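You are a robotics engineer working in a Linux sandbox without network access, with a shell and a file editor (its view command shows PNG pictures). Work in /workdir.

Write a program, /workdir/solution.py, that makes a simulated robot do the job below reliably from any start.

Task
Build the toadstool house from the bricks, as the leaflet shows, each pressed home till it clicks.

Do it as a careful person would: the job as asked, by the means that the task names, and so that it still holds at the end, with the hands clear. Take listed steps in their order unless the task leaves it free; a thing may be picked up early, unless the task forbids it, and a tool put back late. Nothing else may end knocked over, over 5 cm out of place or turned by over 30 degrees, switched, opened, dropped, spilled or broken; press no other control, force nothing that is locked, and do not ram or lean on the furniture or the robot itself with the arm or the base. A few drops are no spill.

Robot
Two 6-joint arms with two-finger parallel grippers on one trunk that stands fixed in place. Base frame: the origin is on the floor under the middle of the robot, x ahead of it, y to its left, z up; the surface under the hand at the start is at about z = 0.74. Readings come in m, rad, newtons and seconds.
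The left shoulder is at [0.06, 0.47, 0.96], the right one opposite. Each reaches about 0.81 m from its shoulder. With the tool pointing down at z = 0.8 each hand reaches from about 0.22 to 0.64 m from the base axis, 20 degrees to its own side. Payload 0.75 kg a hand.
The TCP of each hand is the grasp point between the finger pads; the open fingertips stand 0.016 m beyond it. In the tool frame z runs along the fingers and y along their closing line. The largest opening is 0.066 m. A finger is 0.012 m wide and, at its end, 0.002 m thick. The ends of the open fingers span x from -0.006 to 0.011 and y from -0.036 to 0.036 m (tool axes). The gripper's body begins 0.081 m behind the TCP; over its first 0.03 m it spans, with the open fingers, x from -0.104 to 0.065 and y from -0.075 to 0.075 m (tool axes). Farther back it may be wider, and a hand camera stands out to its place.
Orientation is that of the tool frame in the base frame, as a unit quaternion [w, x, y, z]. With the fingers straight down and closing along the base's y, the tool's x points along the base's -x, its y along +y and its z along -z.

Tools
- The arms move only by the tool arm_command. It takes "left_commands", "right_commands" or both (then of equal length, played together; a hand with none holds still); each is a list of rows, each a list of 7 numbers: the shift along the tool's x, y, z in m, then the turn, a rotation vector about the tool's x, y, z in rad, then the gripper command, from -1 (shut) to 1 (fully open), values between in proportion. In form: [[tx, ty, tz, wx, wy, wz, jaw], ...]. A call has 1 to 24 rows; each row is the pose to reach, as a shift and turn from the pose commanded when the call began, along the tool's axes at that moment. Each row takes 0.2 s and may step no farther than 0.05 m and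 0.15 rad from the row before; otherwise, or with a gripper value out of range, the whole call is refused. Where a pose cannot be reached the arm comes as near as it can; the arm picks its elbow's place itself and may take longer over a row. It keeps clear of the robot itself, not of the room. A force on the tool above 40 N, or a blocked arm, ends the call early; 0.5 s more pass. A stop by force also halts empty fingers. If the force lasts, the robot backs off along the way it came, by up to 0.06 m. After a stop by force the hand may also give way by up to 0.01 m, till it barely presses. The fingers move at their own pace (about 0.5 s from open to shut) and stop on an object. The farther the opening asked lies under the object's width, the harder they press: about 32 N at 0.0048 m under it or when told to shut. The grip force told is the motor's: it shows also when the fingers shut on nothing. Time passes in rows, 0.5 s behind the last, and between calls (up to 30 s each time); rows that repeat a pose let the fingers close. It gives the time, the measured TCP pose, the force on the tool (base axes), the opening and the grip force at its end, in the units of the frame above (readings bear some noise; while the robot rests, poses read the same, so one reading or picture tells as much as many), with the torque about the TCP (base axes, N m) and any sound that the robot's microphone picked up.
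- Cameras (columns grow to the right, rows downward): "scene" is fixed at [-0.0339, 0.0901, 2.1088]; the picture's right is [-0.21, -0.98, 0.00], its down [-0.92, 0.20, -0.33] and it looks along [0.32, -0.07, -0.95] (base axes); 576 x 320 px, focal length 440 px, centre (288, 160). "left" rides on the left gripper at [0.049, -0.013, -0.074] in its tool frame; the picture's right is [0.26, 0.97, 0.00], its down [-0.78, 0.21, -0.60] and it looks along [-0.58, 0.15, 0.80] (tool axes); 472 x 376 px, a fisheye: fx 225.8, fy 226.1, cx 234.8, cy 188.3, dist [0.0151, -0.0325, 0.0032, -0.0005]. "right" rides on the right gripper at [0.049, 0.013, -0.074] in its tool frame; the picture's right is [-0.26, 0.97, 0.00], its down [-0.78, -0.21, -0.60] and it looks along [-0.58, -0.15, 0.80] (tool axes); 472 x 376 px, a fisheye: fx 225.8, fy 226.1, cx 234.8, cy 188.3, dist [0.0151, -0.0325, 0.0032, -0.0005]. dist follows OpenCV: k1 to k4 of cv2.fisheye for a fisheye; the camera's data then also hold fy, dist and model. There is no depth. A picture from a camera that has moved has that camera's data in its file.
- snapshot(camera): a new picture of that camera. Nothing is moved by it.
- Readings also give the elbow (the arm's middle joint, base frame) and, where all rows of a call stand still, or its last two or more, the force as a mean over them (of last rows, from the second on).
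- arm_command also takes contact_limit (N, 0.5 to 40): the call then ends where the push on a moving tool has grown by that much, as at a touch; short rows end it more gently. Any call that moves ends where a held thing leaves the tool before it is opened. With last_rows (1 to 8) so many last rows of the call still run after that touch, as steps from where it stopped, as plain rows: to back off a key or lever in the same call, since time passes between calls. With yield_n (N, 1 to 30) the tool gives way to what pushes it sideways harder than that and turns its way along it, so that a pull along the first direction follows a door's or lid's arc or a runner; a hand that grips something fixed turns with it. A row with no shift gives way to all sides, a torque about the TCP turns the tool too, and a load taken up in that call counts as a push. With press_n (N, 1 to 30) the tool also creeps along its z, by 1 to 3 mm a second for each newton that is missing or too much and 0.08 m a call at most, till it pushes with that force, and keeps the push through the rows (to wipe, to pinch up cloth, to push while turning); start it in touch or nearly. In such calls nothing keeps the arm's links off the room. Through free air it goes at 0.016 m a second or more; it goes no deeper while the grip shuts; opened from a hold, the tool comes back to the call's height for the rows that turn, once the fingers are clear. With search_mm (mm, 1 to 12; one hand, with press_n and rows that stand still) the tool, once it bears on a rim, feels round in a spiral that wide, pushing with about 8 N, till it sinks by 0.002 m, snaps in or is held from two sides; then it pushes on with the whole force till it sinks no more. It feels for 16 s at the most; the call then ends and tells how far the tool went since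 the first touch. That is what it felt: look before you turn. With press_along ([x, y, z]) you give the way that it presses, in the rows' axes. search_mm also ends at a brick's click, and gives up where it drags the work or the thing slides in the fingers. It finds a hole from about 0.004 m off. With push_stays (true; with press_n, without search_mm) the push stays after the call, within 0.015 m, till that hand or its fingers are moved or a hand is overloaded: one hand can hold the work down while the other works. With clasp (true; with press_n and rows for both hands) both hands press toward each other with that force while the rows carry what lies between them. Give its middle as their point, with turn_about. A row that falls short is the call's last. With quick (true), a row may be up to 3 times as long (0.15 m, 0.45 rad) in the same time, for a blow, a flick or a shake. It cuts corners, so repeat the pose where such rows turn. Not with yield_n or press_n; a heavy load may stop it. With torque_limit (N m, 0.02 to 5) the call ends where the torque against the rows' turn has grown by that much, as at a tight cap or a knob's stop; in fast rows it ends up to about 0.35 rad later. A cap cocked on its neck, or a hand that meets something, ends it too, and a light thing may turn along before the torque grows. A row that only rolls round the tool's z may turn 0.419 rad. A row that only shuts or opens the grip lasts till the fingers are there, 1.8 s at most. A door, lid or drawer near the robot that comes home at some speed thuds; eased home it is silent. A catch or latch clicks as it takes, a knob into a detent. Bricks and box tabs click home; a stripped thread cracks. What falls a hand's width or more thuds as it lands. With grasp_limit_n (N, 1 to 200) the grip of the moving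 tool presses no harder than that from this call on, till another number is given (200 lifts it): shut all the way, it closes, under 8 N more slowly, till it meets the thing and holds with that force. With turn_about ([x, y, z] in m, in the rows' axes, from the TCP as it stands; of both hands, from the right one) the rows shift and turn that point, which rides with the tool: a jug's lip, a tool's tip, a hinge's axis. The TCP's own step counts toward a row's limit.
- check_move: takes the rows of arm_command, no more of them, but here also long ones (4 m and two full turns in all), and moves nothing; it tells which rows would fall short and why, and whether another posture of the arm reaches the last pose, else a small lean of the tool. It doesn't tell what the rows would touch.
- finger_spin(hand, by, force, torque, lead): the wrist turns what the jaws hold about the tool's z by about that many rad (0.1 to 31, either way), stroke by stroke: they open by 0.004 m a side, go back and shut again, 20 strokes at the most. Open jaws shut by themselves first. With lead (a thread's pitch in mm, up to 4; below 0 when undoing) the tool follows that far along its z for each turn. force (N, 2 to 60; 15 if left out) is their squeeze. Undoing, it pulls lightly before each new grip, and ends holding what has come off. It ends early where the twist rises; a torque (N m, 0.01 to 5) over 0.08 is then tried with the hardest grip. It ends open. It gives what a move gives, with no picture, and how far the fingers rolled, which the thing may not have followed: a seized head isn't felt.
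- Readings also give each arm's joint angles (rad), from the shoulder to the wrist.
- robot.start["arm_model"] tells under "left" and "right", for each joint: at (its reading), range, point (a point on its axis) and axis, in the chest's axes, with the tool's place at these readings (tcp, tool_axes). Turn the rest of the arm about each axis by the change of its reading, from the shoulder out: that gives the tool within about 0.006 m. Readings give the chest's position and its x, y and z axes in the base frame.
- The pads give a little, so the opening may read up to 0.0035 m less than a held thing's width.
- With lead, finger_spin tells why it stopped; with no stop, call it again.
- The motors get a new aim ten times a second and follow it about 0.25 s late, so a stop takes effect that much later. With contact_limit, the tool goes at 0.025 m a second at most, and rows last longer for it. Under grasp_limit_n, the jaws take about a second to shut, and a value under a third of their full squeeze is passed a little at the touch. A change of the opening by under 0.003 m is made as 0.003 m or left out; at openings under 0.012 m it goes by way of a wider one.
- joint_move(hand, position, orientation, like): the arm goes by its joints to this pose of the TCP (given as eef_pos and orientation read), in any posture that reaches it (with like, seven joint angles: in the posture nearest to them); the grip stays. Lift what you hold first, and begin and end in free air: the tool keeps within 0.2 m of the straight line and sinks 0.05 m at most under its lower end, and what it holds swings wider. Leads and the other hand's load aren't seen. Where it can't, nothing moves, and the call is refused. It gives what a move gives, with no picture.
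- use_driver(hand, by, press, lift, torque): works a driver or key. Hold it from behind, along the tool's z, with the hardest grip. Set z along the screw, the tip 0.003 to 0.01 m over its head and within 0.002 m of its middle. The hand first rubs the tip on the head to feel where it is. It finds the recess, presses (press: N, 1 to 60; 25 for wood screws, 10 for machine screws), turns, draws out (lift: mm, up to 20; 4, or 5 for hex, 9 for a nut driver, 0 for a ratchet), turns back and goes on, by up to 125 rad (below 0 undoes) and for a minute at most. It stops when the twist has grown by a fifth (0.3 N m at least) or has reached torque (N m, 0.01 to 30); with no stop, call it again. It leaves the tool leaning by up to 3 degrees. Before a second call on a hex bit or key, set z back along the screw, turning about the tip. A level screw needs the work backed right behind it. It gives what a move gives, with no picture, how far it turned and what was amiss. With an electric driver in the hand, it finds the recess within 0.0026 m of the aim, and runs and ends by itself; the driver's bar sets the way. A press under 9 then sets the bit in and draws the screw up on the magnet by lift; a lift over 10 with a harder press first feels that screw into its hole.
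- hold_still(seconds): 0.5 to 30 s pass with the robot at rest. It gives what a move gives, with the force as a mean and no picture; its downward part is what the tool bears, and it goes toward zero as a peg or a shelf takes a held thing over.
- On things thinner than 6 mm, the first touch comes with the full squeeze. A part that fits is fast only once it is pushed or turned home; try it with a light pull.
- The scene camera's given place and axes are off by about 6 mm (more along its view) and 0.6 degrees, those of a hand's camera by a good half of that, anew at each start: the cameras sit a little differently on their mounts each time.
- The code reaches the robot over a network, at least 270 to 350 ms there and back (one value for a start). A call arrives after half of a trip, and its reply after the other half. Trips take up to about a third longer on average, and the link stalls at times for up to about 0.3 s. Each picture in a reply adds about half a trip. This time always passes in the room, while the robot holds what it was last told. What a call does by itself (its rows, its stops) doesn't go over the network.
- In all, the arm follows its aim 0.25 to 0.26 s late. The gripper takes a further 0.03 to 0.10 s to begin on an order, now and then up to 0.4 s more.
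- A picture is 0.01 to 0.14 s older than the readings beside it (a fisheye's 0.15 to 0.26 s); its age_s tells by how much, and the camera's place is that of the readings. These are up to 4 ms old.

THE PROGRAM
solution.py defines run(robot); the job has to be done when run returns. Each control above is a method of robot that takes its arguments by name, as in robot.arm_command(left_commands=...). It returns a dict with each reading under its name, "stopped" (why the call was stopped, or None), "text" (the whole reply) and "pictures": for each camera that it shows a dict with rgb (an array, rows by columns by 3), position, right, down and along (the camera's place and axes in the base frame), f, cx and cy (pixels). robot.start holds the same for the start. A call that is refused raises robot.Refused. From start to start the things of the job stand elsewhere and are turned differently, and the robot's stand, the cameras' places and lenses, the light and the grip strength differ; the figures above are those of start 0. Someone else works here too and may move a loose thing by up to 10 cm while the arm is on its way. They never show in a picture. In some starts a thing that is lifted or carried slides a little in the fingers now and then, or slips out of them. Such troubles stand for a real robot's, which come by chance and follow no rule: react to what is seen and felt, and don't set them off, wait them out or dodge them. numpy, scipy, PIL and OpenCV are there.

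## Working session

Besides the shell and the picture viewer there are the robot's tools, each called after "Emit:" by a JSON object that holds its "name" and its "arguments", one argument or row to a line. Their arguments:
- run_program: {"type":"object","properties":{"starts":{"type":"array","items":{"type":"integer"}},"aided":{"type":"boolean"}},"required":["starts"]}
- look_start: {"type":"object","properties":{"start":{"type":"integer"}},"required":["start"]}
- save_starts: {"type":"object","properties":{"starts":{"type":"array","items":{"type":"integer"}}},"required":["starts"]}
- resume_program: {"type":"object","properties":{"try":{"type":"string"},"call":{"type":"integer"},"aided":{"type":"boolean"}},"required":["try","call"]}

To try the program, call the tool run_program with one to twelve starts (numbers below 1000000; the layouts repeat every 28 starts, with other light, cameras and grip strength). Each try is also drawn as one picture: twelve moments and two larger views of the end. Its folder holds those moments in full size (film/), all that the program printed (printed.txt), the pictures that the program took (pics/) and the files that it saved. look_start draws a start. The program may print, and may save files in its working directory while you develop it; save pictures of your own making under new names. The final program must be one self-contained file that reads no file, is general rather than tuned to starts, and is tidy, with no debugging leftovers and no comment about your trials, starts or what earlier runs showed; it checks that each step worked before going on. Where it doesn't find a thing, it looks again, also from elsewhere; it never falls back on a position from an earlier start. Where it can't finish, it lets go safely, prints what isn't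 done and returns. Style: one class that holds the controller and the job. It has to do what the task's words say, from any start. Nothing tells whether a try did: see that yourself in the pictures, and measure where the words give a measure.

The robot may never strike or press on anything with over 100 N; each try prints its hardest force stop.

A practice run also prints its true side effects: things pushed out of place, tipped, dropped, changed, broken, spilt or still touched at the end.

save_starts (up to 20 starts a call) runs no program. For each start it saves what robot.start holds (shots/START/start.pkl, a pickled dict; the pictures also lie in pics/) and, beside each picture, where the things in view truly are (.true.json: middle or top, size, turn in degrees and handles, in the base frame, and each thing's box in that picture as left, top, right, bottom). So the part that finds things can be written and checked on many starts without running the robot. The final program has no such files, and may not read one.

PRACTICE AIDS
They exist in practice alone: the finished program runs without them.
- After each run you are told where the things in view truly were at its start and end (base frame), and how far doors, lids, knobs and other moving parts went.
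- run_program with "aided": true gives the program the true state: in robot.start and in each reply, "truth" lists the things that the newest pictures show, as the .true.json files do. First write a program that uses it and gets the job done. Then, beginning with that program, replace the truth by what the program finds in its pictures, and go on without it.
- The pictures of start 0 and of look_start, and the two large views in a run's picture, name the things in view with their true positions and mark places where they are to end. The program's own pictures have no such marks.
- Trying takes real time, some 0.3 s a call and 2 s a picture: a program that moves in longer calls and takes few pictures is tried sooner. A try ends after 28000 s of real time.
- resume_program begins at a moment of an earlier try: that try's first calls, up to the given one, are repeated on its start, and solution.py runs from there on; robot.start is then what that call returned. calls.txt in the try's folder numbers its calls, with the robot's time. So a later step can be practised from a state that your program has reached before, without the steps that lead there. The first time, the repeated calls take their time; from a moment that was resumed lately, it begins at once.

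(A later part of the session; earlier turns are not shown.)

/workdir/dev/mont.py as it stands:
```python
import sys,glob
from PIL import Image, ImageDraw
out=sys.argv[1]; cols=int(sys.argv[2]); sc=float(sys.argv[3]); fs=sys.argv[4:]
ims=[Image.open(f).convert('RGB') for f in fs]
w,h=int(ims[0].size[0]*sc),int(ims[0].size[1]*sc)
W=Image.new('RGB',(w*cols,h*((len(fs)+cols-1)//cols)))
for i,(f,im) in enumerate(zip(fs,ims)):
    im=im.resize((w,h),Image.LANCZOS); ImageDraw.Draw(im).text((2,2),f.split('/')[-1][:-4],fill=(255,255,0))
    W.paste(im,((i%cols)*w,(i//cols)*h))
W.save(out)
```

```bash
cd /workdir; sed -n 1,330p src/l_*
```

```text
    def bricks(self):
        return [thing for thing in self.things if thing is not self.house]

    def steps_left(self):
        return STEPS[len(self.house.parts) - 1:]

    def missing(self):
        """The parts that are still to be built in and whose place isn't known."""
        wanted = list(self.steps_left())
        for brick in self.bricks():
            matches = [index for index, step in enumerate(wanted) if alike(step, brick.parts[0]) and brick.sure]
            wanted = [step for index, step in enumerate(wanted) if index not in matches[:1]]
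        return wanted + ([] if self.knows(self.house) else [BASE])

    def scene(self):
        """The fixed camera's view with both arms parked, shifted so that it agrees with the map."""
        for hand in SIDE:
            self.park(hand)
        view = make_view(self.picture("scene"))
        coloured = [thing for thing in self.things if thing.parts[0].colour != "white"]
        if len(coloured) > 2:
            moves = grid(span(0.04, 0.002), span(0.04, 0.002), [0])
            score = sum(colour_score(view, colour_samples(view, thing.parts[:1], self.where(thing), []), self.where(thing), moves)
                        for thing in coloured)
            view.pose = shift(*-moves[score.argmax()]) @ view.pose
        leaflet = find_leaflet(view)
        if leaflet is None and self.leaflet is None:
            raise RuntimeError("the leaflet isn't in sight")
        if leaflet is not None and len(self.house.parts) == 1:
            self.leaflet, self.ground = leaflet, ground_with(leaflet)
        return view

    def survey(self, near=None):
        """Looks for missing things: where the fixed camera shows something of their colour, then all over."""
        hints = self.unexplained(self.scene(), 9)
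        raster = grid(np.arange(0.3, 0.8, 0.11), np.arange(-0.5, 0.6, 0.17), [TABLE])
        raster = [point for point in raster if lookup(self.ground, cell_of(point)) < TABLE + 0.05]
        hints += [Record(colour=None, place=point) for point in raster]
        place, looks = (0.45, 0, TABLE) if near is None else near, {}
        while self.missing():
            colours = {step.colour for step in self.missing()}
            unsure = [brick for brick in self.bricks() if not brick.sure and looks.get(brick.slots[0], 0) < 2]
            hints = [hint for hint in hints if hint.colour is None or hint.colour in colours]
            if unsure and not any(hint.colour for hint in hints):
                count = looks[unsure[0].slots[0]] = looks.get(unsure[0].slots[0], 0) + 1
                self.scan(self.look_at(self.where(unsure[0])[:3, 3], 0.07, swing=0.8 * (count - 1)), unsure[0])
            elif hints:
                hint = min(hints, key=lambda h: norm(h.place - place) + 0.5 * (h.place[1] * place[1] < 0) + 3 * (h.colour is None)
                           - (h.colour == "green") + 2 * (min(reach_to(hand, h.place) for hand in SIDE) > 0.78 or abs(h.place[1]) > 0.56))
                place, view = hint.place, self.look_at(hint.place)
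                self.scan(view)
                hints = [h for h in hints if h is not hint and not (
                    norm(h.place - view.pose[:3, 3]) < NEAR - 0.03 and share_shown(view, [STEPS[5]], on_table(h.place, 0)) > 0.95)]
            else:
                break
        self.unfound = len(self.missing())
        self.spread += [point for kind, frame in self.solids() for point in apply(frame, SHAPES[kind].corners)[:, :2]]
        dbg('MAP', [(t.parts[0].colour[0] + t.parts[0].kind, (self.where(t)[:2, 3] * 1e3).round().astype(int).tolist()) for t in self.things], 'missing', [(p.colour, p.kind) for p in self.missing()])

    def table(self):
        """The cells that surely lie on the table: those among the things that have been seen on it."""
        cells = np.zeros(self.ground.shape, np.uint8)
        cv2.fillConvexPoly(cells, cv2.convexHull(cell_of(np.array(self.spread)).round().astype(np.int32)), 1)
        return (cells > 0) & (self.ground < TABLE + 0.001)

    # ------------------------------------------------------------ handling

    def park(self, hand):
        if norm(self.tool(hand)[:3, 3] - PARKED[hand][:3, 3]) > 0.06:
            self.travel(hand, PARKED[hand], WIDE)

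    def width(self, hand):
        return self.reading[hand + "_gripper_width"]

    def holds(self, hand):
        return self.width(hand) > 0.027

    def pick(self, hand, brick, before, after):
        """Takes the brick with this grasp, unless a look from near by shows that things have changed."""
        kind, expected = brick.parts[0].kind, self.where(brick)
        self.travel(hand, expected @ before @ shift(z=-0.04), WIDE)
        self.scan(self.look(hand), brick)
        change, tool = gap(self.where(brick), expected), self.where(brick) @ before
        if not self.knows(brick) or brick.parts[0].kind != kind or norm(change[:2]) > 0.015 or abs(change[5]) > 0.3:
            return False
        opening = opening_for(hand, tool, self.heights(0.003, brick), not np.allclose(before, after))
        if not opening:
            return False
        self.move(hand, tool @ shift(z=-0.025), opening=opening)
        self.loosen(brick, 0.01)
        if not self.arrive(hand, tool, 0.25 * apply(before, TIP)[2] + 0.0005):
            raise RuntimeError("the fingers don't get round the brick")
        self.grip(hand, brick, self.where(brick), after)
        dbg('gripped', self.width(hand) * 1e3)
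        if self.width(hand) > 2 * PITCH + 0.0015:
            brick.held = inverse(self.tool(hand)) @ self.where(brick)
        self.move(hand, shift(z=0.03) @ self.tool(hand), pace=0.015)
        return True

    def grip(self, hand, brick, frame, grasp):
        """Shuts the fingers on the brick that stands at the frame; their pads centre it and square it up."""
        found = inverse(self.tool(hand)) @ frame
        tilt = np.arctan2(found[0, 2], found[2, 2]) - np.arctan2(grasp[2, 0], grasp[2, 2])
        brick.held, brick.sighted = pose(rot_y(tilt) @ grasp[:3, :3].T, found[:3, 3] * (1, 0, 1)), False
        self.send(hand, [self.arms[hand].aim], 0)
        if not self.holds(hand):
            raise RuntimeError("the fingers haven't got hold of the brick")
        self.forget(brick)
        self.arms[hand].load = brick

    def let_go(self, hand):
        """Opens just enough to rise past the studs and bricks beside this one, then wider."""
        opening = max(0.0345, self.width(hand) + 0.003)
        self.arms[hand].load = None
        self.rest(hand)
        self.rest(hand, opening)
        tool = self.tool(hand)
        for rise in (0.008, 0.012):
            if self.tool(hand)[2, 3] < tool[2, 3] + 0.004:
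                self.move(hand, shift(z=rise) @ tool, pace=0.006)
        self.move(hand, shift(z=0.012) @ tool @ shift(z=-0.03), pace=0.012, opening=opening + 0.0075)

    def put_down(self, hand, spot):
        brick = self.arms[hand].load
        if not is_free(self.heights(0), brick.parts[0].kind, spot):
            raise RuntimeError("the place for the brick isn't free")
        self.travel(hand, shift(z=0.012) @ spot @ inverse(brick.held))
        if gap(self.tool(hand) @ brick.held, spot)[2] < 0.02:
            self.move(hand, spot @ inverse(brick.held), pace=0.008, push=1.5)
        dbg('put', gap(self.tool(hand) @ brick.held, spot) * U)
        if gap(self.tool(hand) @ brick.held, spot)[2] > 0.011:
            raise RuntimeError("the brick doesn't get down to the table")
        self.put(brick, self.tool(hand) @ brick.held, 0.003)
        self.things.append(brick)
        brick.moves += 1
        self.let_go(hand)

    def direct_grasp(self, kind, frame, step, heights):
        """A grasp with which the building hand can take a brick from here straight to its step, or None."""
        grasps = twins(kind, np.eye(4)) @ building_grasp(self.hand, self.site, step)[0]
        grasps = sorted(grasps, key=lambda grasp: np.abs(joints_for(self.hand, frame @ grasp)[[3, 5]]).sum())
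        openings = [opening_for(self.hand, frame @ grasp, heights) for grasp in grasps]
        return grasps[np.argmax(openings)] if max(openings) else None

    def carries_after(self, brick, spot, heights):
        """How often a brick at this spot must yet be set down before it can be built in."""
        kind = brick.parts[0].kind
        step = next((step for step in self.steps_left() if alike(step, brick.parts[0])), None)
        if step is None or self.direct_grasp(kind, spot, step, heights) is not None:
            return 0
        for count, hand in enumerate(sorted(SIDE, key=lambda name: name != self.hand), 1):
            if any(ways_to_take(hand, kind, spot, heights)):
                return count
        return np.inf

    def best_spot(self, hand, brick, grasp, reserved):
        """The cost and frame of the best free place where the hand can set the brick down for the building hand."""
        shape, lean = SHAPES[brick.parts[0].kind], np.hypot(*grasp[:2, 2])
        heights, later = self.heights(0.004, brick), height_map(self.ground, self.solids(brick) + reserved, 0.004)
        kept_off = cv2.dilate(later, np.ones((5, 5), np.uint8))
        room = cv2.distanceTransform((later < TABLE + 0.001).astype(np.uint8), cv2.DIST_L2, 3)[::6, ::6] * CELL
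        inside = cv2.erode(self.table().astype(np.uint8), np.ones((11, 11), np.uint8))[::6, ::6] > 0
        good = inside & (room > PITCH + 0.012) & (np.abs(reach_to(hand, CELLS[::6, ::6]) - 0.44 - 0.2 * lean) < 0.14)
        places, room = CELLS[::6, ::6][good], room[good] - norm(shape.half)
        costs = (10 * (np.abs(reach_to(self.hand, places) - 0.43) - 0.11).clip(0) + 15 * (0.035 - room).clip(0)
                 + 15 * (0.15 - norm(places - self.site[:2, 3], axis=1)).clip(0) + 15 * (0.3 - places[:, 0]).clip(0)
                 + 0.5 * norm(places - self.where(brick)[:2, 3], axis=1))
        best = (np.inf, None)
        for _ in range(min(30, len(costs))):
            cost, place = costs.min(), places[costs.argmin()]
            costs[norm(places - place, axis=1) < 0.02] = np.inf
            for swing in (0, 0.5, -0.5, 1.0, -1.0, 1.5):
                spot = on_table(place, heading_to(hand, place) + swing + np.pi - yaw_of(grasp))
                if (cost + 0.1 * abs(swing) < best[0] and is_free(kept_off, brick.parts[0].kind, spot)
                        and joint_margin(hand, spot @ grasp) > 0.05 and opening_for(hand, spot @ grasp, heights) > 0.04):
                    total = cost + 0.1 * abs(swing) + 1.2 * self.carries_after(brick, spot, later)
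                    best = min(best, (total, spot), key=lambda entry: entry[0])
        return best

    def bring(self, brick, reserved=()):
        """Moves a brick toward a free place near the building hand, or else slides it; tells whether there was a way."""
        plans, heights = [], self.heights(0.004, brick)
        for hand in SIDE:
            grasps = list(ways_to_take(hand, brick.parts[0].kind, self.where(brick), heights))
            grasps.sort(key=lambda grasp: (-grasp.risk, -abs(joints_for(hand, self.where(brick) @ grasp.before)[5])))
            for grasp in {grasp.lean: grasp for grasp in grasps}.values():
                cost, spot = self.best_spot(hand, brick, grasp.after, list(reserved))
                plans.append((cost + 0.6 * grasp.lean + grasp.risk + 0.1 * (hand != self.hand), hand, grasp, spot))
        cost, hand, grasp, spot = min(plans, key=lambda plan: plan[0], default=(np.inf,) * 4)
        dbg('BRING', brick.parts[0].colour, brick.parts[0].kind, self.where(brick)[:2, 3] * 1e3, *([hand, grasp.lean, round(grasp.risk, 2), spot[:2, 3] * 1e3, round(cost, 2)] if cost < 99 else ['drag']))
        if cost == np.inf:
            return self.drag(brick)
        if self.pick(hand, brick, grasp.before, grasp.after):
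            self.put_down(hand, spot)
        return True

    def ways_to_slide(self, hand, thing, goal):
        """The opening, and the tool in the thing's frame along the way, by which the fingertips can slide it to the goal."""
        frames, heights, kind = between(self.where(thing), goal, 5), self.heights(0.004, thing), thing.parts[0].kind
        maps = [np.maximum(heights, height_map(self.ground, house_solids(frame, thing.parts[1:]), 0.004)) for frame in frames]
        heading, back = heading_to(hand, frames[2][:3, 3]) - yaw_of(frames[2]), (inverse(goal) @ frames[0])[:2, 3]
        for pair in stud_pairs(kind, heading, 0.4 * SHAPES[kind].height * back / (norm(back) + 0.001)):
            touches = []
            for frame, heights in zip(frames, maps):
                touches.append(touch_on(hand, frame, pair, np.arange(0, 0.9, 0.0625), heights))
                if touches[-1] is None:
                    break
            else:
                yield Record(opening=pair.opening, touches=np.array(touches))

    def slide(self, hand, thing, goal, way):
        """Rests the fingertips on the thing and draws it over the table to the goal."""
        expected = self.where(thing)
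        self.travel(hand, expected @ way.touches[0] @ shift(z=-0.06), WIDE)
        self.scan(self.look(hand), thing)
        change = gap(self.where(thing), expected)
        if self.knows(thing) and norm(change[:2]) < 0.012 and abs(change[5]) < 0.2:
            tools = shift(z=-0.002) @ np.array(between(self.where(thing), goal, len(way.touches))) @ way.touches
            self.move(hand, shift(z=0.017) @ tools[0], opening=way.opening)
            self.move(hand, tools[0], pace=0.008, push=5)
            dbg('touch', way.opening, gap(self.tool(hand), tools[0]) * U, self.reading[hand + '_wrist_force'])
            self.move(hand, *tools[1:], pace=0.01, push=5)
            dbg('slid', gap(self.tool(hand), tools[-1]) * U, self.reading[hand + '_wrist_force'])
            self.put(thing, self.tool(hand) @ inverse(way.touches[-1]), 0.012)
            self.move(hand, shift(z=0.03) @ self.tool(hand), pace=0.015)
            self.scan(self.look_at(self.where(thing)[:3, 3], 0.13, hand), thing)
            dbg('after', gap(self.where(thing), goal) * U)

    def drag(self, brick):
        """Slides a brick that no hand can grip to the nearest place where one can; tells whether there was a way."""
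        start, table, heights = self.where(brick), self.table(), self.heights(0.004, brick)
        hand, plans = min(SIDE, key=lambda name: reach_to(name, start[:3, 3])), []
        for length, angle in grid(np.arange(0.03, 0.16, 0.02), np.arange(0, 6.2, np.pi / 8)):
            goal = shift(length * np.cos(angle), length * np.sin(angle)) @ start
            bumps = sum(not is_free(heights, brick.parts[0].kind, frame) for frame in between(start, goal, 7)[1:])
            if lookup(table, cell_of(goal[:3, 3])):
                plans.append((bumps + 5 * length + 25 * max(reach_to(hand, goal[:3, 3]), 0.57), goal))
        for _, goal in sorted(plans, key=lambda plan: plan[0])[:12]:
            for way in self.ways_to_slide(hand, brick, goal):
                dbg('DRAG', hand, start[:2, 3] * 1e3, goal[:2, 3] * 1e3, np.arccos(-way.touches[0][2, 2] * 0.99999))
                self.slide(hand, brick, goal, way)
                return True
        return False

    def make_room(self, brick, reserved=()):
        """Moves the brick or, where there is no way to, one of those that stand round it."""
        frame = self.where(brick)
        others = sorted(self.bricks(), key=lambda other: norm(gap(self.where(other), frame)[:2]))[1:4]
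        others = [other for other in others if norm(gap(self.where(other), frame)[:2]) < 0.16]
        keep_free = [*reserved, ("base", frame), *house_solids(self.site, STEPS)]
        if not self.bring(brick, reserved) and not any(self.bring(other, keep_free) for other in others):
            raise RuntimeError(f"the {brick.parts[0].colour} {brick.parts[0].kind} can't be reached")

    # ------------------------------------------------------------ the job

    def in_the_way(self, site):
        """The bricks that the base plate would meet on its way to the site."""
        places = np.array([self.where(brick)[:3, 3] for brick in self.bricks()]).reshape(-1, 3)
        sizes = np.array([norm(SHAPES[brick.parts[0].kind].half) for brick in self.bricks()])
        gaps = [norm((np.abs(apply(inverse(frame), places)[:, :2]) - SHAPES["base"].half).clip(0), axis=1)
                for frame in between(self.where(self.house), site, 7)[1:]]
        return [brick for brick, near in zip(self.bricks(), np.min(gaps, 0) < sizes + 0.002) if near]

    def choose_site(self):
        """Chooses the building hand and the base plate's site so that the least has to be carried about."""
        table, here, steps = self.table(), self.where(self.house), self.steps_left()
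        places = np.array([self.where(brick)[:2, 3] for brick in self.bricks()]).reshape(-1, 2)
        cells, options = CELLS[::10, ::10][table[::10, ::10]], []
        fronts = twins("base", here) if len(self.house.parts) == 1 else [here]
        for hand, other in (("left", "right"), ("right", "left")):
            reaches = reach_to(hand, places)
            shared = cells[(reach_to(hand, cells) < 0.56) & (reach_to(other, cells) < 0.68)]
            sites = [on_table(cell, heading_to(hand, cell) - np.pi / 2 + swing)
                     for cell in cells[np.abs(reach_to(hand, cells) - 0.45) < 0.085] for swing in span(0.75, 0.25)]
            for site in sites + fronts:
                stays, place = any(site is front for front in fronts), site[:2, 3]
                swing = np.arccos(np.sin(heading_to(hand, place) - yaw_of(site)))
                if swing < 0.9 and (stays or lookup(table, cell_of(apply(site, SHAPES["base"].corners))).all()):
                    front = min(fronts, key=lambda frame: norm(gap(site, frame)))
                    handover = (norm(shared - place, axis=1) > 0.14).sum() > 3
                    cost = ((reaches > 0.57).sum() + (reaches > 0.68).sum() * (not handover)
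                            + 0.3 * (norm(places - place, axis=1) < 0.12).sum() + 15 * max(reach_to(hand, place) - 0.49, 0)
                            + 5 * norm(place - here[:2, 3]) + 0.5 * abs(gap(site, front)[5]) + 2 * (not stays) + swing ** 2)
                    if not stays:
                        cost += 1.5 * len(self.in_the_way(site @ inverse(front) @ here))
                    options.append((cost, hand, site, front, stays))
        for cost, hand, site, front, stays in sorted(options, key=lambda option: option[0]):
            if can_build(hand, site, steps, self.ground, 0.1 if stays else 0.19) and reach_to(hand, here[:3, 3]) < 0.72:
                self.hand, self.site = hand, site
                if front is not fronts[0]:
                    self.state[self.house.slots[2]] += np.pi
                dbg('SITE', hand, show(here), show(site), round(cost, 1), stays)
                return stays
        raise RuntimeError("there is no place to build")

    def site_house(self):
        """Slides the base plate to where one hand can do all the steps, with the bricks cleared from its way."""
        for attempt in range(8):
            if self.choose_site():
                return
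            reserved = [("base", frame) for frame in between(self.where(self.house), self.site, 8)]
            for brick in self.in_the_way(self.site):
                if self.knows(brick):
                    self.make_room(brick, reserved + house_solids(self.site, STEPS))
            ways = list(islice(self.ways_to_slide(self.hand, self.house, self.site), 1 + 2 * attempt))
            if ways and self.knows(self.house) and not self.in_the_way(self.site):
                self.slide(self.hand, self.house, self.site, ways[-1])
            self.find(BASE)
            if can_build(self.hand, self.where(self.house), self.steps_left(), self.ground, 0.08):
                return
        raise RuntimeError("the base plate can't be brought within reach")

    def sight(self, hand, brick):
        """Sees how the brick sits in the fingers, and tells whether the house stands on the table where it was."""
        view, tool = self.look(hand), self.tool(hand)
        loose, guess = np.array([0.003, 0.001, 0.003, 0.02, 0.1, 0.02]), tool @ brick.held
        shares = (0.015, (1, 1, 1, 0.1, 0.015, 0.5), 1)
        start = guess if brick.sighted else locate(view, brick.parts, [guess], loose * shares[1], masked=False).pose
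        steady, shifted, tilted = (locate(view, brick.parts, [start], loose * share, masked=False) for share in shares)
        if max(shifted.match, tilted.match) < 0.55:
            guesses = [tool @ shift(x, 0, z) @ pose(rot_y(tilt)) @ brick.held
                       for x, z, tilt in grid(span(0.008, 0.004), span(0.008, 0.004), span(0.2, 0.2))]
            tilted = locate(view, brick.parts, guesses, loose, masked=False)
        fits = ((steady, 0.05 if brick.sighted else -1), (shifted, 0), (tilted, -0.07))
        fit = max(fits, key=lambda entry: entry[0].match + entry[1])[0]
        dbg('held', gap(inverse(tool) @ fit.pose, brick.held) * U, 'match %.2f %.2f %.2f' % (steady.match, shifted.match, tilted.match), 'tilted by', gap(tilted.pose, fit.pose) * U)
        if fit.match < 0.35 or not self.holds(hand):
            raise RuntimeError("the brick isn't seen in the fingers")
        brick.held, brick.sighted = inverse(tool) @ fit.pose, True
```

```bash
cd /workdir; sed -n 330,640p src/l_*; cat dev/dbg.py dev/main.py dev/lib.py dev/pic.py dev/tr.sh dev/ed.py
```

```text
        brick.held, brick.sighted = inverse(tool) @ fit.pose, True
        self.loosen(self.house, 0.001)
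        return self.track(view, self.house)

    def expect_house(self, seen):
        if not seen:
            self.forget(self.house)
            raise RuntimeError("the house isn't where it was")

    def slot(self, step, height=0.0, aside=0.0):
        return self.where(self.house) @ step.pose @ shift(aside, 0, height)

    def height(self, hand, held, step):
        """How far the frame that rides with the tool is above the step's slot."""
        return (self.tool(hand) @ held)[2, 3] - self.slot(step)[2, 3]

    def clicked(self):
        return self.clicks >= self.clicks_due

    def push_home(self, hand, held, step, hardest, stuck=0.0026):
        """Comes down and presses ever harder till the frame held clicks into the slot; gives up where it stays up or slips."""
        push, before = 7, self.clicks
        if abs(self.height(hand, held, step)) > 0.02:
            raise RuntimeError("the hand isn't just over the studs")
        self.loosen(self.house, 0.003)
        try:
            self.lower(hand, self.height(hand, held, step) - 0.0035, push)
            start, landed = self.joints(hand), self.tool(hand) @ held
            while True:
                dbg('TRY' if push == 7 else 'press', round(push), gap(inverse(self.slot(step)) @ self.tool(hand) @ held, np.eye(4)) * U * 10, self.reading[hand + '_wrist_force'])
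                height, drift = self.height(hand, held, step), norm(gap(self.tool(hand) @ held, landed)[:2])
                if height > 0.0022:
                    self.clicks_due = max(self.clicks_due, self.clicks + 1)
                more = min(6, hardest - push, (FORCE_LIMIT - norm(self.reading[hand + "_wrist_force"])) / 2)
                astray = height < -0.0018 or (height > stuck and push > 18) or (height > 0.002 and drift > 0.0015)
                if (self.clicked() and self.clicks > before) or astray or more < 1.5:
                    break
                push += more
                self.press(hand, start, push)
        except RuntimeError as stop:
            print(f"While pressing: {stop}")
        self.rest(hand)

    def sits(self, hand, brick, step):
        """Whether the brick has taken hold of its studs: it has clicked or sunk onto them, or the house comes up with it."""
        if self.height(hand, brick.held, step) < 0.0022:
            if self.clicked():
                return True
            seen = self.sight(hand, brick)
            error = gap(self.tool(hand) @ brick.held, self.slot(step))
            dbg('sunk', error * U)
            if seen and norm(error[:2]) < 0.0015 and error[2] < 0.003 and norm(error[3:]) < 0.05:
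                return True
        touch, before = self.tool(hand), (self.state.copy(), self.doubt.copy())
        for _ in range(3):
            self.move(hand, shift(z=0.0085 - self.height(hand, brick.held, step)) @ self.tool(hand), pace=0.006)
            if not self.sight(hand, brick):
                break
            dbg('raised', self.height(hand, brick.held, step) * 1e3)
            if self.height(hand, brick.held, step) > 0.006:
                self.clicks_due = self.clicks + 1
                return False
        dbg('LIFTED')
        self.state, self.doubt = before
        self.loosen(self.house, 0.003)
        self.move(hand, touch, pace=0.004, push=4)
        return True

    def line_up(self, hand, brick, step, offset):
        """Brings the brick to just above its studs by what the hand's camera shows, down past any brick beside it."""
        error = gap(self.tool(hand) @ brick.held, self.slot(step))
        if norm(error[:3]) > 0.012 or norm(error[3:5]) > 0.02:
            reach = SHAPES[step.kind].half[0] + 0.001
            aside = 0.0025 * any(abs(apart[2]) < 0.001 and norm(apart[:2]) < reach + SHAPES[p.kind].half[0]
                                 for p in self.house.parts for apart in [gap(p.pose, step.pose)])
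            self.check_grip(brick, step)
            self.travel(hand, self.slot(step, 0.032, aside) @ inverse(brick.held))
            self.expect_house(self.sight(hand, brick))
            self.check_grip(brick, step)
            way = [self.slot(step, 0.028, aside), self.slot(step, 0.012, aside), self.slot(step, 0.0075)]
            self.move(hand, *way @ inverse(brick.held), pace=0.01)
            self.expect_house(self.sight(hand, brick))
        self.settle(hand, brick.held, self.slot(step, 0.004) @ pose(place=offset))

    @staticmethod
    def check_grip(brick, step):
        grasp = inverse(brick.held)
        turned = min(norm(gap(grasp, wanted)[3:]) for wanted in step.grasps)
        if turned > 0.16 or apply(grasp, TIP)[2] < finger_height(step.kind) - 0.0045:
            raise RuntimeError("the brick has shifted in the fingers")

    def fit_on(self, hand, step, lined_up=False):
        """Sets the brick held onto its studs and presses it home; one that doesn't go on is lifted and tried again."""
        brick = self.arms[hand].load
        for attempt, ahead in enumerate((0, 0.002, -0.002, 0, 0.003, -0.003, 0, 0.001, -0.001, 0)):
            if attempt or not lined_up:
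                leaning = inverse(brick.held)[:3, 2] * (1, 1, 0)
                self.line_up(hand, brick, step, ahead * leaning + 0.0005 * (attempt > 2) * rot_z(2.4 * attempt)[:, 0])
            self.push_home(hand, brick.held, step, 25 if step.pose[2, 3] < BRICK_H else 35, 0.0026 + 0.0003 * attempt)
            if self.sits(hand, brick, step):
                self.house.parts = self.house.parts + [step]
                return self.let_go(hand)
        raise RuntimeError("the brick doesn't go onto its studs")

    def seen_home(self, hand, step):
        """Whether the hand's camera shows the step's brick down on its seat."""
        above = self.slot(step, 0.012) @ building_grasp(hand, self.where(self.house), step)[0] @ shift(z=-0.03)
        if norm(gap(self.tool(hand), above)[:3]) > 0.05:
            self.travel(hand, above, WIDE)
        view = self.look(hand)
        self.loosen(self.house, 0.003)
        self.expect_house(self.track(view, self.house))
        others = house_solids(self.where(self.house), [p for p in self.house.parts if p is not step])
        fit = locate(view, [part(step.kind, step.colour)], [self.slot(step, height) for height in (0, 0.002, 0.004)],
                     [5e-5, 5e-5, 0.002, 0.001, 0.001, 0.001], others)
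        dbg('seat', gap(fit.pose, self.slot(step)) * U, 'match %.2f col %.2f n %d' % (fit.match, fit.colour, fit.count))
        return bool(fit.match > 0.4 and gap(fit.pose, self.slot(step))[2] < 0.0015)

    def thumb(self, hand, step, along):
        """Presses on the brick's studs with the fingertips; tells whether they found it down on its seat."""
        lower = [p for p in self.house.parts if abs(p.pose[2, 3] - step.pose[2, 3]) > 0.001 and p is not step]
        heights = height_map(self.ground, self.solids(self.house) + house_solids(self.where(self.house), lower), 0.002)
        point = (step.middle + along * (SHAPES[step.kind].half[0] - PITCH), 0)
        ways = [(pair, touch) for heading, lean in step.ways for pair in stud_pairs(step.kind, heading, point, 240)[:4]
                for touch in [touch_on(hand, self.slot(step), pair, [lean], heights)] if touch is not None]
        if not ways:
            return False
        pair, touch = min(ways, key=lambda way: way[0].cost + 0.3 * norm(
            (joints_for(hand, self.slot(step) @ way[1]) - self.joints(hand))[[3, 5]]))
        held = inverse(touch) @ shift(z=-0.001)
        self.travel(hand, self.slot(step, 0.035) @ touch, WIDE)
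        self.expect_house(self.track(self.look(hand), self.house))
        self.move(hand, self.slot(step, 0.02) @ touch, opening=pair.opening)
        self.move(hand, self.slot(step, 0.008) @ touch, pace=0.008)
        self.settle(hand, held, self.slot(step, 0.002), 0.0007)
        dbg('THUMB', step.colour, step.kind, pair.place * 1e3, round(pair.heading, 2), round(pair.opening, 4))
        self.push_home(hand, held, step, 40, 0.003)
        felt = bool(abs(self.height(hand, held, step)) < 0.0015)
        dbg('thumbed', self.clicked(), self.height(hand, held, step) * 1e3)
        self.move(hand, self.slot(step, 0.015) @ touch, pace=0.012)
        self.move(hand, self.slot(step, 0.035) @ touch, opening=WIDE)
        return felt

    def make_sure(self, hand, step):
        """Thumbs the brick till it has clicked and is seen or felt home; without a click, it must be seen and felt so."""
        seen, felt = self.seen_home(hand, step), False
        for along in (0, 0.6, -0.6):
            if self.clicked() and (seen or felt):
                return True
            felt = self.thumb(hand, step, along)
            seen = self.seen_home(hand, step)
        return self.clicked() + seen + felt >= 2

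    def take_back(self, hand, step):
        """Grips the step's brick again where it lies on its studs."""
        grasp = building_grasp(hand, self.where(self.house), step)[0]
        dbg('AGAIN')
        self.travel(hand, self.slot(step, 0.03) @ grasp, 0.042)
        self.move(hand, self.slot(step, 0.0035) @ grasp, pace=0.008)
        self.house.parts = self.house.parts[:-1]
        self.grip(hand, self.new_thing([part(step.kind, step.colour)], self.slot(step)), self.slot(step, 0.0035), grasp)

    def find(self, wanted):
        """Looks again for all that has got lost, and makes sure of the base plate and the part wanted."""
        def lacking():
            return not self.knows(self.house) or not any(alike(wanted, thing.parts[0]) for thing in self.things)

        if lacking() or len(self.missing()) > self.unfound:
            self.survey()
        if lacking():
            raise RuntimeError(f"the {wanted.colour} {wanted.kind} isn't found" if self.knows(self.house) else "the base plate isn't found")

    def hemmed_in(self, brick):
        """Whether the house, grown up to this brick's turn, would leave the hands no easy grasp of it."""
        kind, frame = brick.parts[0].kind, self.where(brick)
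        turns = [index for index, step in enumerate(STEPS) if alike(step, brick.parts[0])]
        if norm(gap(frame, self.site)[:2]) > 0.25 or not turns or turns[-1] < self.done or brick.moves > 2:
            return False
        grown = height_map(self.ground, house_solids(self.site, STEPS[:turns[-1]]), 0.006 if brick.moves else 0.012)
        return not any(brick.moves or (grasp.risk == 0 and grasp.lean < 0.8)
                       for hand in SIDE for grasp in ways_to_take(hand, kind, frame, grown))

    def fetch(self, step):
        """Gets the step's brick into the building hand, and first the base plate and other bricks to where they serve."""
        for _ in range(20):
            self.find(step)
            if self.hand is None or not can_build(self.hand, self.where(self.house), self.steps_left(), self.ground, 0.02):
                self.scene()
                self.site_house()
                continue
            self.site = self.where(self.house)
            fitting = [brick for brick in self.bricks() if alike(step, brick.parts[0])]
            fitting.sort(key=lambda brick: norm(gap(self.where(brick), self.site)[:2])
                         + reach_to(self.hand, self.where(brick)[:3, 3]).clip(0.57))
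            grasps = [self.direct_grasp(step.kind, self.where(brick), step, self.heights(0.004, brick)) for brick in fitting]
            brick, grasp = next(((b, g) for b, g in zip(fitting, grasps) if g is not None), (fitting[0], None))
            if any(self.bring(other, house_solids(self.site, STEPS)) for other in self.bricks()
                   if other is not brick and self.hemmed_in(other)):
                continue
            if grasp is None:
                self.make_room(brick)
            elif self.pick(self.hand, brick, grasp, grasp):
                wanted = inverse(building_grasp(self.hand, self.site, step)[0])
                brick.held = min(twins(step.kind, brick.held), key=lambda held: norm(gap(held, wanted)))
                return
        raise RuntimeError("the brick can't be fetched")

    def add_brick(self, step):
        """Does one step of the leaflet; a brick that isn't found home is taken hold of and fitted anew."""
        if self.house.parts[-1] is step:
            self.find(BASE)
        else:
            self.fetch(step)
            self.clicks_due = self.clicks + 1
            self.fit_on(self.hand, step)
        for _ in range(2):
            if self.make_sure(self.hand, step):
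                return
            self.take_back(self.hand, step)
            self.fit_on(self.hand, step, lined_up=True)
        raise RuntimeError("the brick doesn't stay home")

    def firm_up(self):
        """Presses once more on all that is on top, so that a brick that has popped loose clicks home again."""
        for step, along in ((STEPS[-3], 1), (STEPS[-3], -1), (STEPS[-2], 0), (STEPS[-1], 0)):
            self.find(BASE)
            self.clicks_due = max(self.clicks + 1, len(STEPS))
            self.thumb(self.hand, step, along)

    def set_house_down(self, hand):
        """Where the house hangs from the brick held, sets it back on the table and lets go."""
        step, view, tool = self.steps_left()[0], self.look(hand), self.tool(hand)
        if alike(step, self.arms[hand].load.parts[0]) and not self.track(view, self.house):
            guesses = [tool @ self.arms[hand].load.held @ shift(z=-up) @ inverse(step.pose) for up in (0, 0.003)]
            fit = locate(view, self.house.parts, guesses, [0.003] * 3 + [0.05] * 3, self.loads())
            dbg('HANGS', fit.match, fit.colour, fit.count)
            if convincing(self.house.parts, fit) and fit.match > 0.45:
                self.move(hand, self.where(self.house) @ inverse(fit.pose) @ tool, pace=0.008, push=3)
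                self.loosen(self.house, 0.005)
                self.house.parts, self.things = self.house.parts + [step], [self.house] + self.bricks()
                self.let_go(hand)

    def recover(self):
        """Frees both hands after a mishap and looks at where it was; a brick that is still held is set down."""
        for hand, arm in self.arms.items():
            below, low = on_table(self.tool(hand)[:2, 3], 0), self.tool(hand)[2, 3] < TABLE + 0.2
            if arm.load and not self.holds(hand):
                arm.load = None
            if low:
                self.rest(hand, None if arm.load else max(arm.opening, 0.042))
                self.move(hand, shift(z=0.035) @ self.tool(hand), pace=0.012)
            if arm.load and self.steps_left() and norm(gap(below, self.where(self.house))[:2]) < 0.08:
                self.set_house_down(hand)
            if arm.load:
                if not self.knows(self.house):
                    self.survey()
                reserved = house_solids(self.where(self.house), STEPS) + [("base", below)]
                spot = self.best_spot(hand, arm.load, inverse(arm.load.held), reserved)[1]
                self.put_down(hand, self.where(arm.load) if spot is None else spot)
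            if low and self.leaflet is not None:
                self.scan(self.look_at(below[:3, 3], hand=hand))

    def prepare(self):
        """Finds how each hand's camera sits, by the fingertips against the brightest of three backgrounds."""
        for hand, arm in self.arms.items():
            picture, tool = self.robot.start["pictures"][hand], reading_pose(self.robot.start, hand)
            images = [picture["rgb"]]
            self.anchor(hand)
            for _ in range(2):
                self.move(hand, shift(-0.03, 0.075 * SIDE[hand]) @ self.tool(hand), opening=WIDE)
                images.append(self.picture(hand)["rgb"])
            arm.mount = camera_mount(dict(picture, rgb=np.max(images, 0)), tool)
            dbg('mount', gap(arm.mount, inverse(tool) @ given_pose(picture)) * U)

    def attempt(self, *actions):
        """Does the actions in turn; tells whether that went without a mishap."""
        try:
            for action in actions:
                action()
        except (RuntimeError, ValueError) as mishap:
            print(f"With {self.done} of {len(STEPS)} bricks built in: {mishap}")
            dbg('MISHAP', mishap, traceback.format_exc() if isinstance(mishap, ValueError) else '')
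            return False
        return True

    def persist(self, action):
        """Does the action, anew after each mishap, a few times at most; tells whether it got through."""
        return self.attempt(action) or any(self.attempt(self.recover, action) for _ in range(5))

    def build(self):
        for step in STEPS[self.done:]:
            dbg('STEP', self.done + 1, step.colour, step.kind, self.reading['time_s'], 'clicks', self.clicks, ckpt(self))
            if not self.persist(lambda: self.add_brick(step)):
                break
            self.done += 1
        dbg('FINAL', self.clicks, ckpt(self))
        for _ in range(2):
            if self.clicks < self.done == len(STEPS):
                self.persist(self.firm_up)
        self.attempt(self.recover)
        for hand in SIDE:
            self.attempt(lambda: self.park(hand))
        if self.done < len(STEPS):
            print("Not built in: " + ", ".join(f"{step.colour} {step.kind}" for step in STEPS[self.done:]))
        elif self.clicks < len(STEPS):
            print("The house stands, but not every brick was heard to click home.")
        else:
            print("The house is built.")


import pickle,time,base64,zlib,traceback
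np.set_printoptions(precision=1,suppress=True,linewidth=220)
U=np.array([1e3]*3+[57.3]*3); LOG=[]; TXT=open('trace.txt','w'); NCALL=[0]; RESUME=None
def dbg(*a): print('%d|'%NCALL[0],*a,file=TXT,flush=True)
def show(M): return str(M[:3,3]*1e3)+' '+str(np.degrees(turn_of(M)))
def ckpt(b):
    open('ck_%d.bin'%NCALL[0],'wb').write(zlib.compress(pickle.dumps({k:v for k,v in vars(b).items() if k not in('robot','reading')}))); return ''
class Spy:
    def __init__(s,r): s.r=r; s.b=None; s.start=r.start; s.Refused=r.Refused; s.truth=r.start.get('truth')
    def __getattr__(s,name):
        def f(**k):
            r=getattr(s.r,name)(**k); NCALL[0]+=1
            if name!='snapshot' and s.b: LOG.append((NCALL[0],{h:(r[h+'_joint angles'],r[h+'_eef_pos'],r[h+'_orientation'],r[h+'_wrist_force'],r[h+'_gripper_width'],None if s.b.arms[h].aim is None else list(s.b.arms[h].aim)) for h in SIDE}))
            if r.get('truth'): s.truth=r['truth']
            if r['stopped'] or r.get('heard'): dbg('**',name,r['stopped'],r.get('heard'))
            return r
        return f


def run(robot):
    b=Builder(Spy(robot)); b.robot.b=b
    try:
        if RESUME:
            NCALL[0]=RESUME[0]; vars(b).update(pickle.loads(zlib.decompress(base64.b64decode(RESUME[1]))))
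        else:
            b.prepare()
        b.build()
    finally:
        pickle.dump(LOG,open('log.pkl','wb'))
import os,glob,pickle,json,time,sys
open('/tmp/all_%d.py'%os.getpid(),'w').write(_s:=''.join(open(_f).read() for _f in sorted(glob.glob('/workdir/src/[a-z]_*.py')))); exec(compile(_s,'/tmp/all_%d.py'%os.getpid(),'exec'))
np.set_printoptions(precision=1,suppress=True,linewidth=200)
def overlay(view,items,z=2,box=None,text=''):
    im=cv2.resize(view.lens['rgb'][:,:,::-1],None,fx=z,fy=z,interpolation=cv2.INTER_CUBIC).copy()
    for it in items:
        parts,frame=it[:2]; others=it[2] if len(it)>2 else (); masked=it[3] if len(it)>3 else True
        e=visible_edges(view,parts,frame,others,masked)
        if len(e)==0: continue
        P,uv,n=across(view,frame,e); off,tr=edge_offsets(view,uv,n,e[:,6],1.5)
        for q,o,t in zip(uv,off,tr):
            q=((q+0.5)*z-0.5).round().astype(int); cv2.circle(im,tuple(map(int,q)),1 if z>2 else 0,(255,255,0) if abs(o)<0.8 and t>0.3 else (255,0,255),-1)
    if box is not None: im=im[max(0,int(box[1]))*z:int(box[3])*z,max(0,int(box[0]))*z:int(box[2])*z].copy()
    if text: cv2.putText(im,text,(2,12),0,0.42,(0,0,0),3); cv2.putText(im,text,(2,12),0,0.42,(0,255,255),1)
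    return im
def sheet(ims,f,cols=4):
    h=max(i.shape[0] for i in ims); w=max(i.shape[1] for i in ims); W=np.zeros((h*((len(ims)+cols-1)//cols),w*cols,3),np.uint8)
    for k,i in enumerate(ims): W[k//cols*h:k//cols*h+i.shape[0],k%cols*w:k%cols*w+i.shape[1]]=i
    cv2.imwrite(f,W)
def show(M): return str(M[:3,3]*1e3)+' '+str(np.degrees(turn_of(M)))
KIND={'base plate':'base','two-by-two brick':'2x2','two-by-four brick':'2x4','building plate':'flat','sloped':'slope','arch':'arch','round':'round','leaflet':'leaflet'}
def kind_of(t): return t['name'].split()[0],[v for k,v in KIND.items() if k in t['name']][0]
import zlib
from PIL import Image
def load_pic(path):
    d=json.load(open(path[:-4]+'.json')); d['rgb']=np.array(Image.open(path).convert('RGB')); return d
def load_ck(run,call): return Record(**pickle.loads(zlib.decompress(open(f'/workdir/runs/{run}/ck_{call}.bin','rb').read())))
def pics_of(run):
    snaps=[int(l.split()[0]) for l in open(f'/workdir/runs/{run}/calls.txt') if 'snapshot' in l]
    pics=[p for p in sorted(glob.glob(f'/workdir/runs/{run}/pics/*.png'),key=lambda p:int(p.split('/')[-1].split('_')[0])) if not p.split('/')[-1].startswith('000_')]
    return dict(zip(snaps,pics))
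def cks(run): return sorted(int(f.split('_')[-1][:-4]) for f in glob.glob(f'/workdir/runs/{run}/ck_*'))
"""pic.py run call [call...] -> montage of the pictures taken at these calls"""
import sys,glob,subprocess
run=sys.argv[1]; snaps=[int(l.split()[0]) for l in open(f'runs/{run}/calls.txt') if 'snapshot' in l]
pics=[p for p in sorted(glob.glob(f'runs/{run}/pics/*.png'),key=lambda p:int(p.split('/')[-1].split('_')[0])) if not p.split('/')[-1].startswith('000_')]
def of(c): return pics[max(i for i,s in enumerate(snaps) if s<=c)]
if __name__=='__main__':
    print(len(snaps),len(pics),[of(int(c)).split('/')[-1] for c in sys.argv[2:]])
    subprocess.run(['python','dev/mont.py','/tmp/m.png','3','1.0']+[of(int(c)) for c in sys.argv[2:]])
#!/bin/sh
# tr.sh run from to [exclude]
awk -F'|' -v a=$2 -v b=$3 '$1>=a && $1<=b' /workdir/runs/$1/trace.txt | grep -v "${4:-fuse\|settle\|examine\| pick }" | sed 's/stopped in row.*measured one/STOP/; s/arm_command //; s/  */ /g; s/\[ /[/g; s/\. / /g; s/\.\]/]/g' | cut -c1-${W:-150}
def sub(f,a,b,n=1):
    f='/workdir/src/'+{'a':'a_geometry','b':'b_shapes','c':'c_vision','d':'d_arm','e':'e_room','f':'f_find','g':'g_plan','k':'k_control','l':'l_job'}[f]+'.py'
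    s=open(f).read(); assert s.count(a)>=1,(f,a); assert n==0 or s.count(a)==n,(f,a,s.count(a)); open(f,'w').write(s.replace(a,b))
def cut(f,a,b,new):
    f='/workdir/src/'+{'a':'a_geometry','b':'b_shapes','c':'c_vision','d':'d_arm','e':'e_room','f':'f_find','g':'g_plan','k':'k_control','l':'l_job'}[f]+'.py'
    s=open(f).read(); assert s.count(a)==1,(f,a,s.count(a)); i=s.index(a); j=s.index(b,i+1) if b else len(s); open(f,'w').write(s[:i]+new+s[j:])
```

```bash
cd /workdir; export OMP_NUM_THREADS=1 OPENBLAS_NUM_THREADS=1; W=200 dev/tr.sh 032_start48 0 75 'settle\| pick \|fuse'; head -80 runs/032_start48/calls.txt | grep -n snapshot | cut -c1-80; ls shots | head -40
```

```text
5| mount [-1 0.8 -1.2 0 0 -0 ]
10| mount [2.2 -0.5 -5.9 0 -0 -0 ]
10| STEP 1 white 2x2 10.7 clicks 0 
15| examine green [397 285.8] [('base', 1079, 0.82, 1.0)]
15| examine red [367.5 449.2] [('2x2', 205, 0.78, 1.0), ('slope', 154, 0.66, 0.99), ('2x4', 86, 0.38, 0.72), ('flat', 43, 0.29, 0.74)]
15| examine blue [284.3 135 ] [('round', 173, 0.66, 1.0)]
15| examine yellow [344.6 124.6] [('2x2', 191, 0.7, 1.0)]
15| examine red [447 425.2] [('flat', 264, 0.71, 1.0), ('2x4', 199, 0.51, 0.87), ('slope', 128, 0.61, 0.78), ('2x2', 117, 0.49, 0.61)]
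17| examine red [540 324] [('2x2', 214, 0.83, 1.0), ('slope', 161, 0.7, 1.0)]
17| examine orange [507.7 163 ] [('round', 170, 0.64, 1.0)]
23| examine red [372.9 -6.7] [('slope', 158, 0.67, 1.0), ('2x2', 111, 0.43, 0.97), ('flat', 2, 0.26, 0.79), ('2x4', -26, 0.18, 0.71)]
25| examine white [464.4 24.5] [('2x2', 168, 0.67, 0.85), ('slope', 127, 0.59, 0.83)]
25| examine red [547.3 63.8] [('2x4', 199, 0.63, 1.0), ('2x2', 163, 0.61, 0.88), ('slope', 123, 0.54, 0.83), ('flat', 80, 0.38, 0.89)]
25| examine white [381.5 -76.8] [('2x2', 177, 0.68, 0.9), ('slope', 146, 0.67, 0.9)]
27| examine red [556.8 64.1] [('2x4', 268, 0.7, 1.0), ('flat', 185, 0.54, 0.72), ('2x2', 118, 0.55, 0.53), ('slope', 39, 0.36, 0.65)]
30| examine yellow [479.8 -194.1] [('2x2', 196, 0.72, 1.0)]
30| examine red [534.2 -114.7] [('slope', 151, 0.63, 1.0), ('2x2', 116, 0.47, 0.99)]
30| examine white [598.8 -217.5] [('arch', 247, 0.51, 0.93), ('slope', 26, 0.3, 0.4), ('2x2', 5, 0.28, 0.41)]
32| examine red [646.3 -315.6] [('2x4', 203, 0.48, 0.99), ('flat', 169, 0.39, 0.92), ('2x2', 133, 0.47, 0.81), ('slope', 104, 0.42, 0.81)]
36| examine red [351.6 -286.4] [('slope', 164, 0.74, 1.0), ('2x2', 104, 0.41, 0.98)]
36| examine white [438.1 -320.3] [('2x2', 155, 0.57, 0.87), ('slope', 133, 0.59, 0.86)]
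44| examine white [277.7 -601.1] [('slope', 30, 0.34, 0.54), ('2x2', 2, 0.3, 0.54), ('arch', -15, 0.24, 0.53)]
46| examine white [344.9 -594 ] [('slope', 5, 0.19, 0.53), ('2x2', -22, 0.16, 0.53)]
46| examine orange [419.2 -641.6] [('round', -79, 0.05, 0.0)]
48| examine white [410.2 -594.9] [('slope', 24, 0.21, 0.67), ('2x2', -4, 0.16, 0.68)]
50| examine white [477.3 -599.7] [('slope', 4, 0.14, 0.44), ('2x2', -8, 0.11, 0.5)]
52| examine orange [620.9 -633 ] [('round', -77, 0.03, 0.0)]
71| examine white [766.5 343.3] [('slope', -43, 0.1, 0.16), ('2x2', -75, 0.08, 0.18), ('arch', -181, 0.09, 0.43)]
73| MAP [('w2x2', [436, -320]), ('rslope', [351, -285]), ('r2x4', [647, -315]), ('warch', [598, -210]), ('rslope', [538, -110]), ('y2x2', [484, -186]), ('w2x2', [389, -71]), ('r2x4', [564, 73]), ('w2x
75| SITE left [398.7 283.6 740 ] [0 0 73] [398.7 283.6 740 ] [-0 -0 -107] 10.0 True
3:3 3.0 s snapshot
5:5 5.3 s snapshot
8:8 8.8 s snapshot
10:10 11.1 s snapshot
13:13 16.5 s snapshot
15:15 20.3 s snapshot
17:17 25.5 s snapshot
19:19 28.5 s snapshot
21:21 31.1 s snapshot
23:23 34.9 s snapshot
25:25 38.5 s snapshot
27:27 42.6 s snapshot
30:30 51.4 s snapshot
32:32 55.3 s snapshot
34:34 58.9 s snapshot
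36:36 61.9 s snapshot
38:38 65.8 s snapshot
40:40 68.5 s snapshot
42:42 71.4 s snapshot
44:44 74.4 s snapshot
46:46 77.7 s snapshot
48:48 80.7 s snapshot
50:50 83.5 s snapshot
52:52 86.5 s snapshot
54:54 89.3 s snapshot
56:56 92.0 s snapshot
58:58 95.1 s snapshot
61:61 102.9 s snapshot
63:63 105.8 s snapshot
65:65 108.8 s snapshot
67:67 111.6 s snapshot
69:69 114.1 s snapshot
71:71 117.3 s snapshot
73:73 122.2 s snapshot
75:75 125.1 s snapshot
77:77 132.4 s snapshot
80:80 141.5 s snapshot
0
1
10
11
12
13
14
15
16
17
18
19
2
20
21
22
23
24
25
26
27
3
4
5
6
7
8
9
900001
900002
900003
900004
900005
900006
900007
900008
900009
900010
900011
900012
```

```bash
cd /workdir; export OMP_NUM_THREADS=1 OPENBLAS_NUM_THREADS=1; python dev/pic.py 032_start48 13 15 56 58 61 63 65 67 69
```

```text
304 304 ['016_scene.png', '018_left.png', '070_right.png', '072_right.png', '076_left.png', '079_left.png', '081_left.png', '084_left.png', '086_left.png']
```

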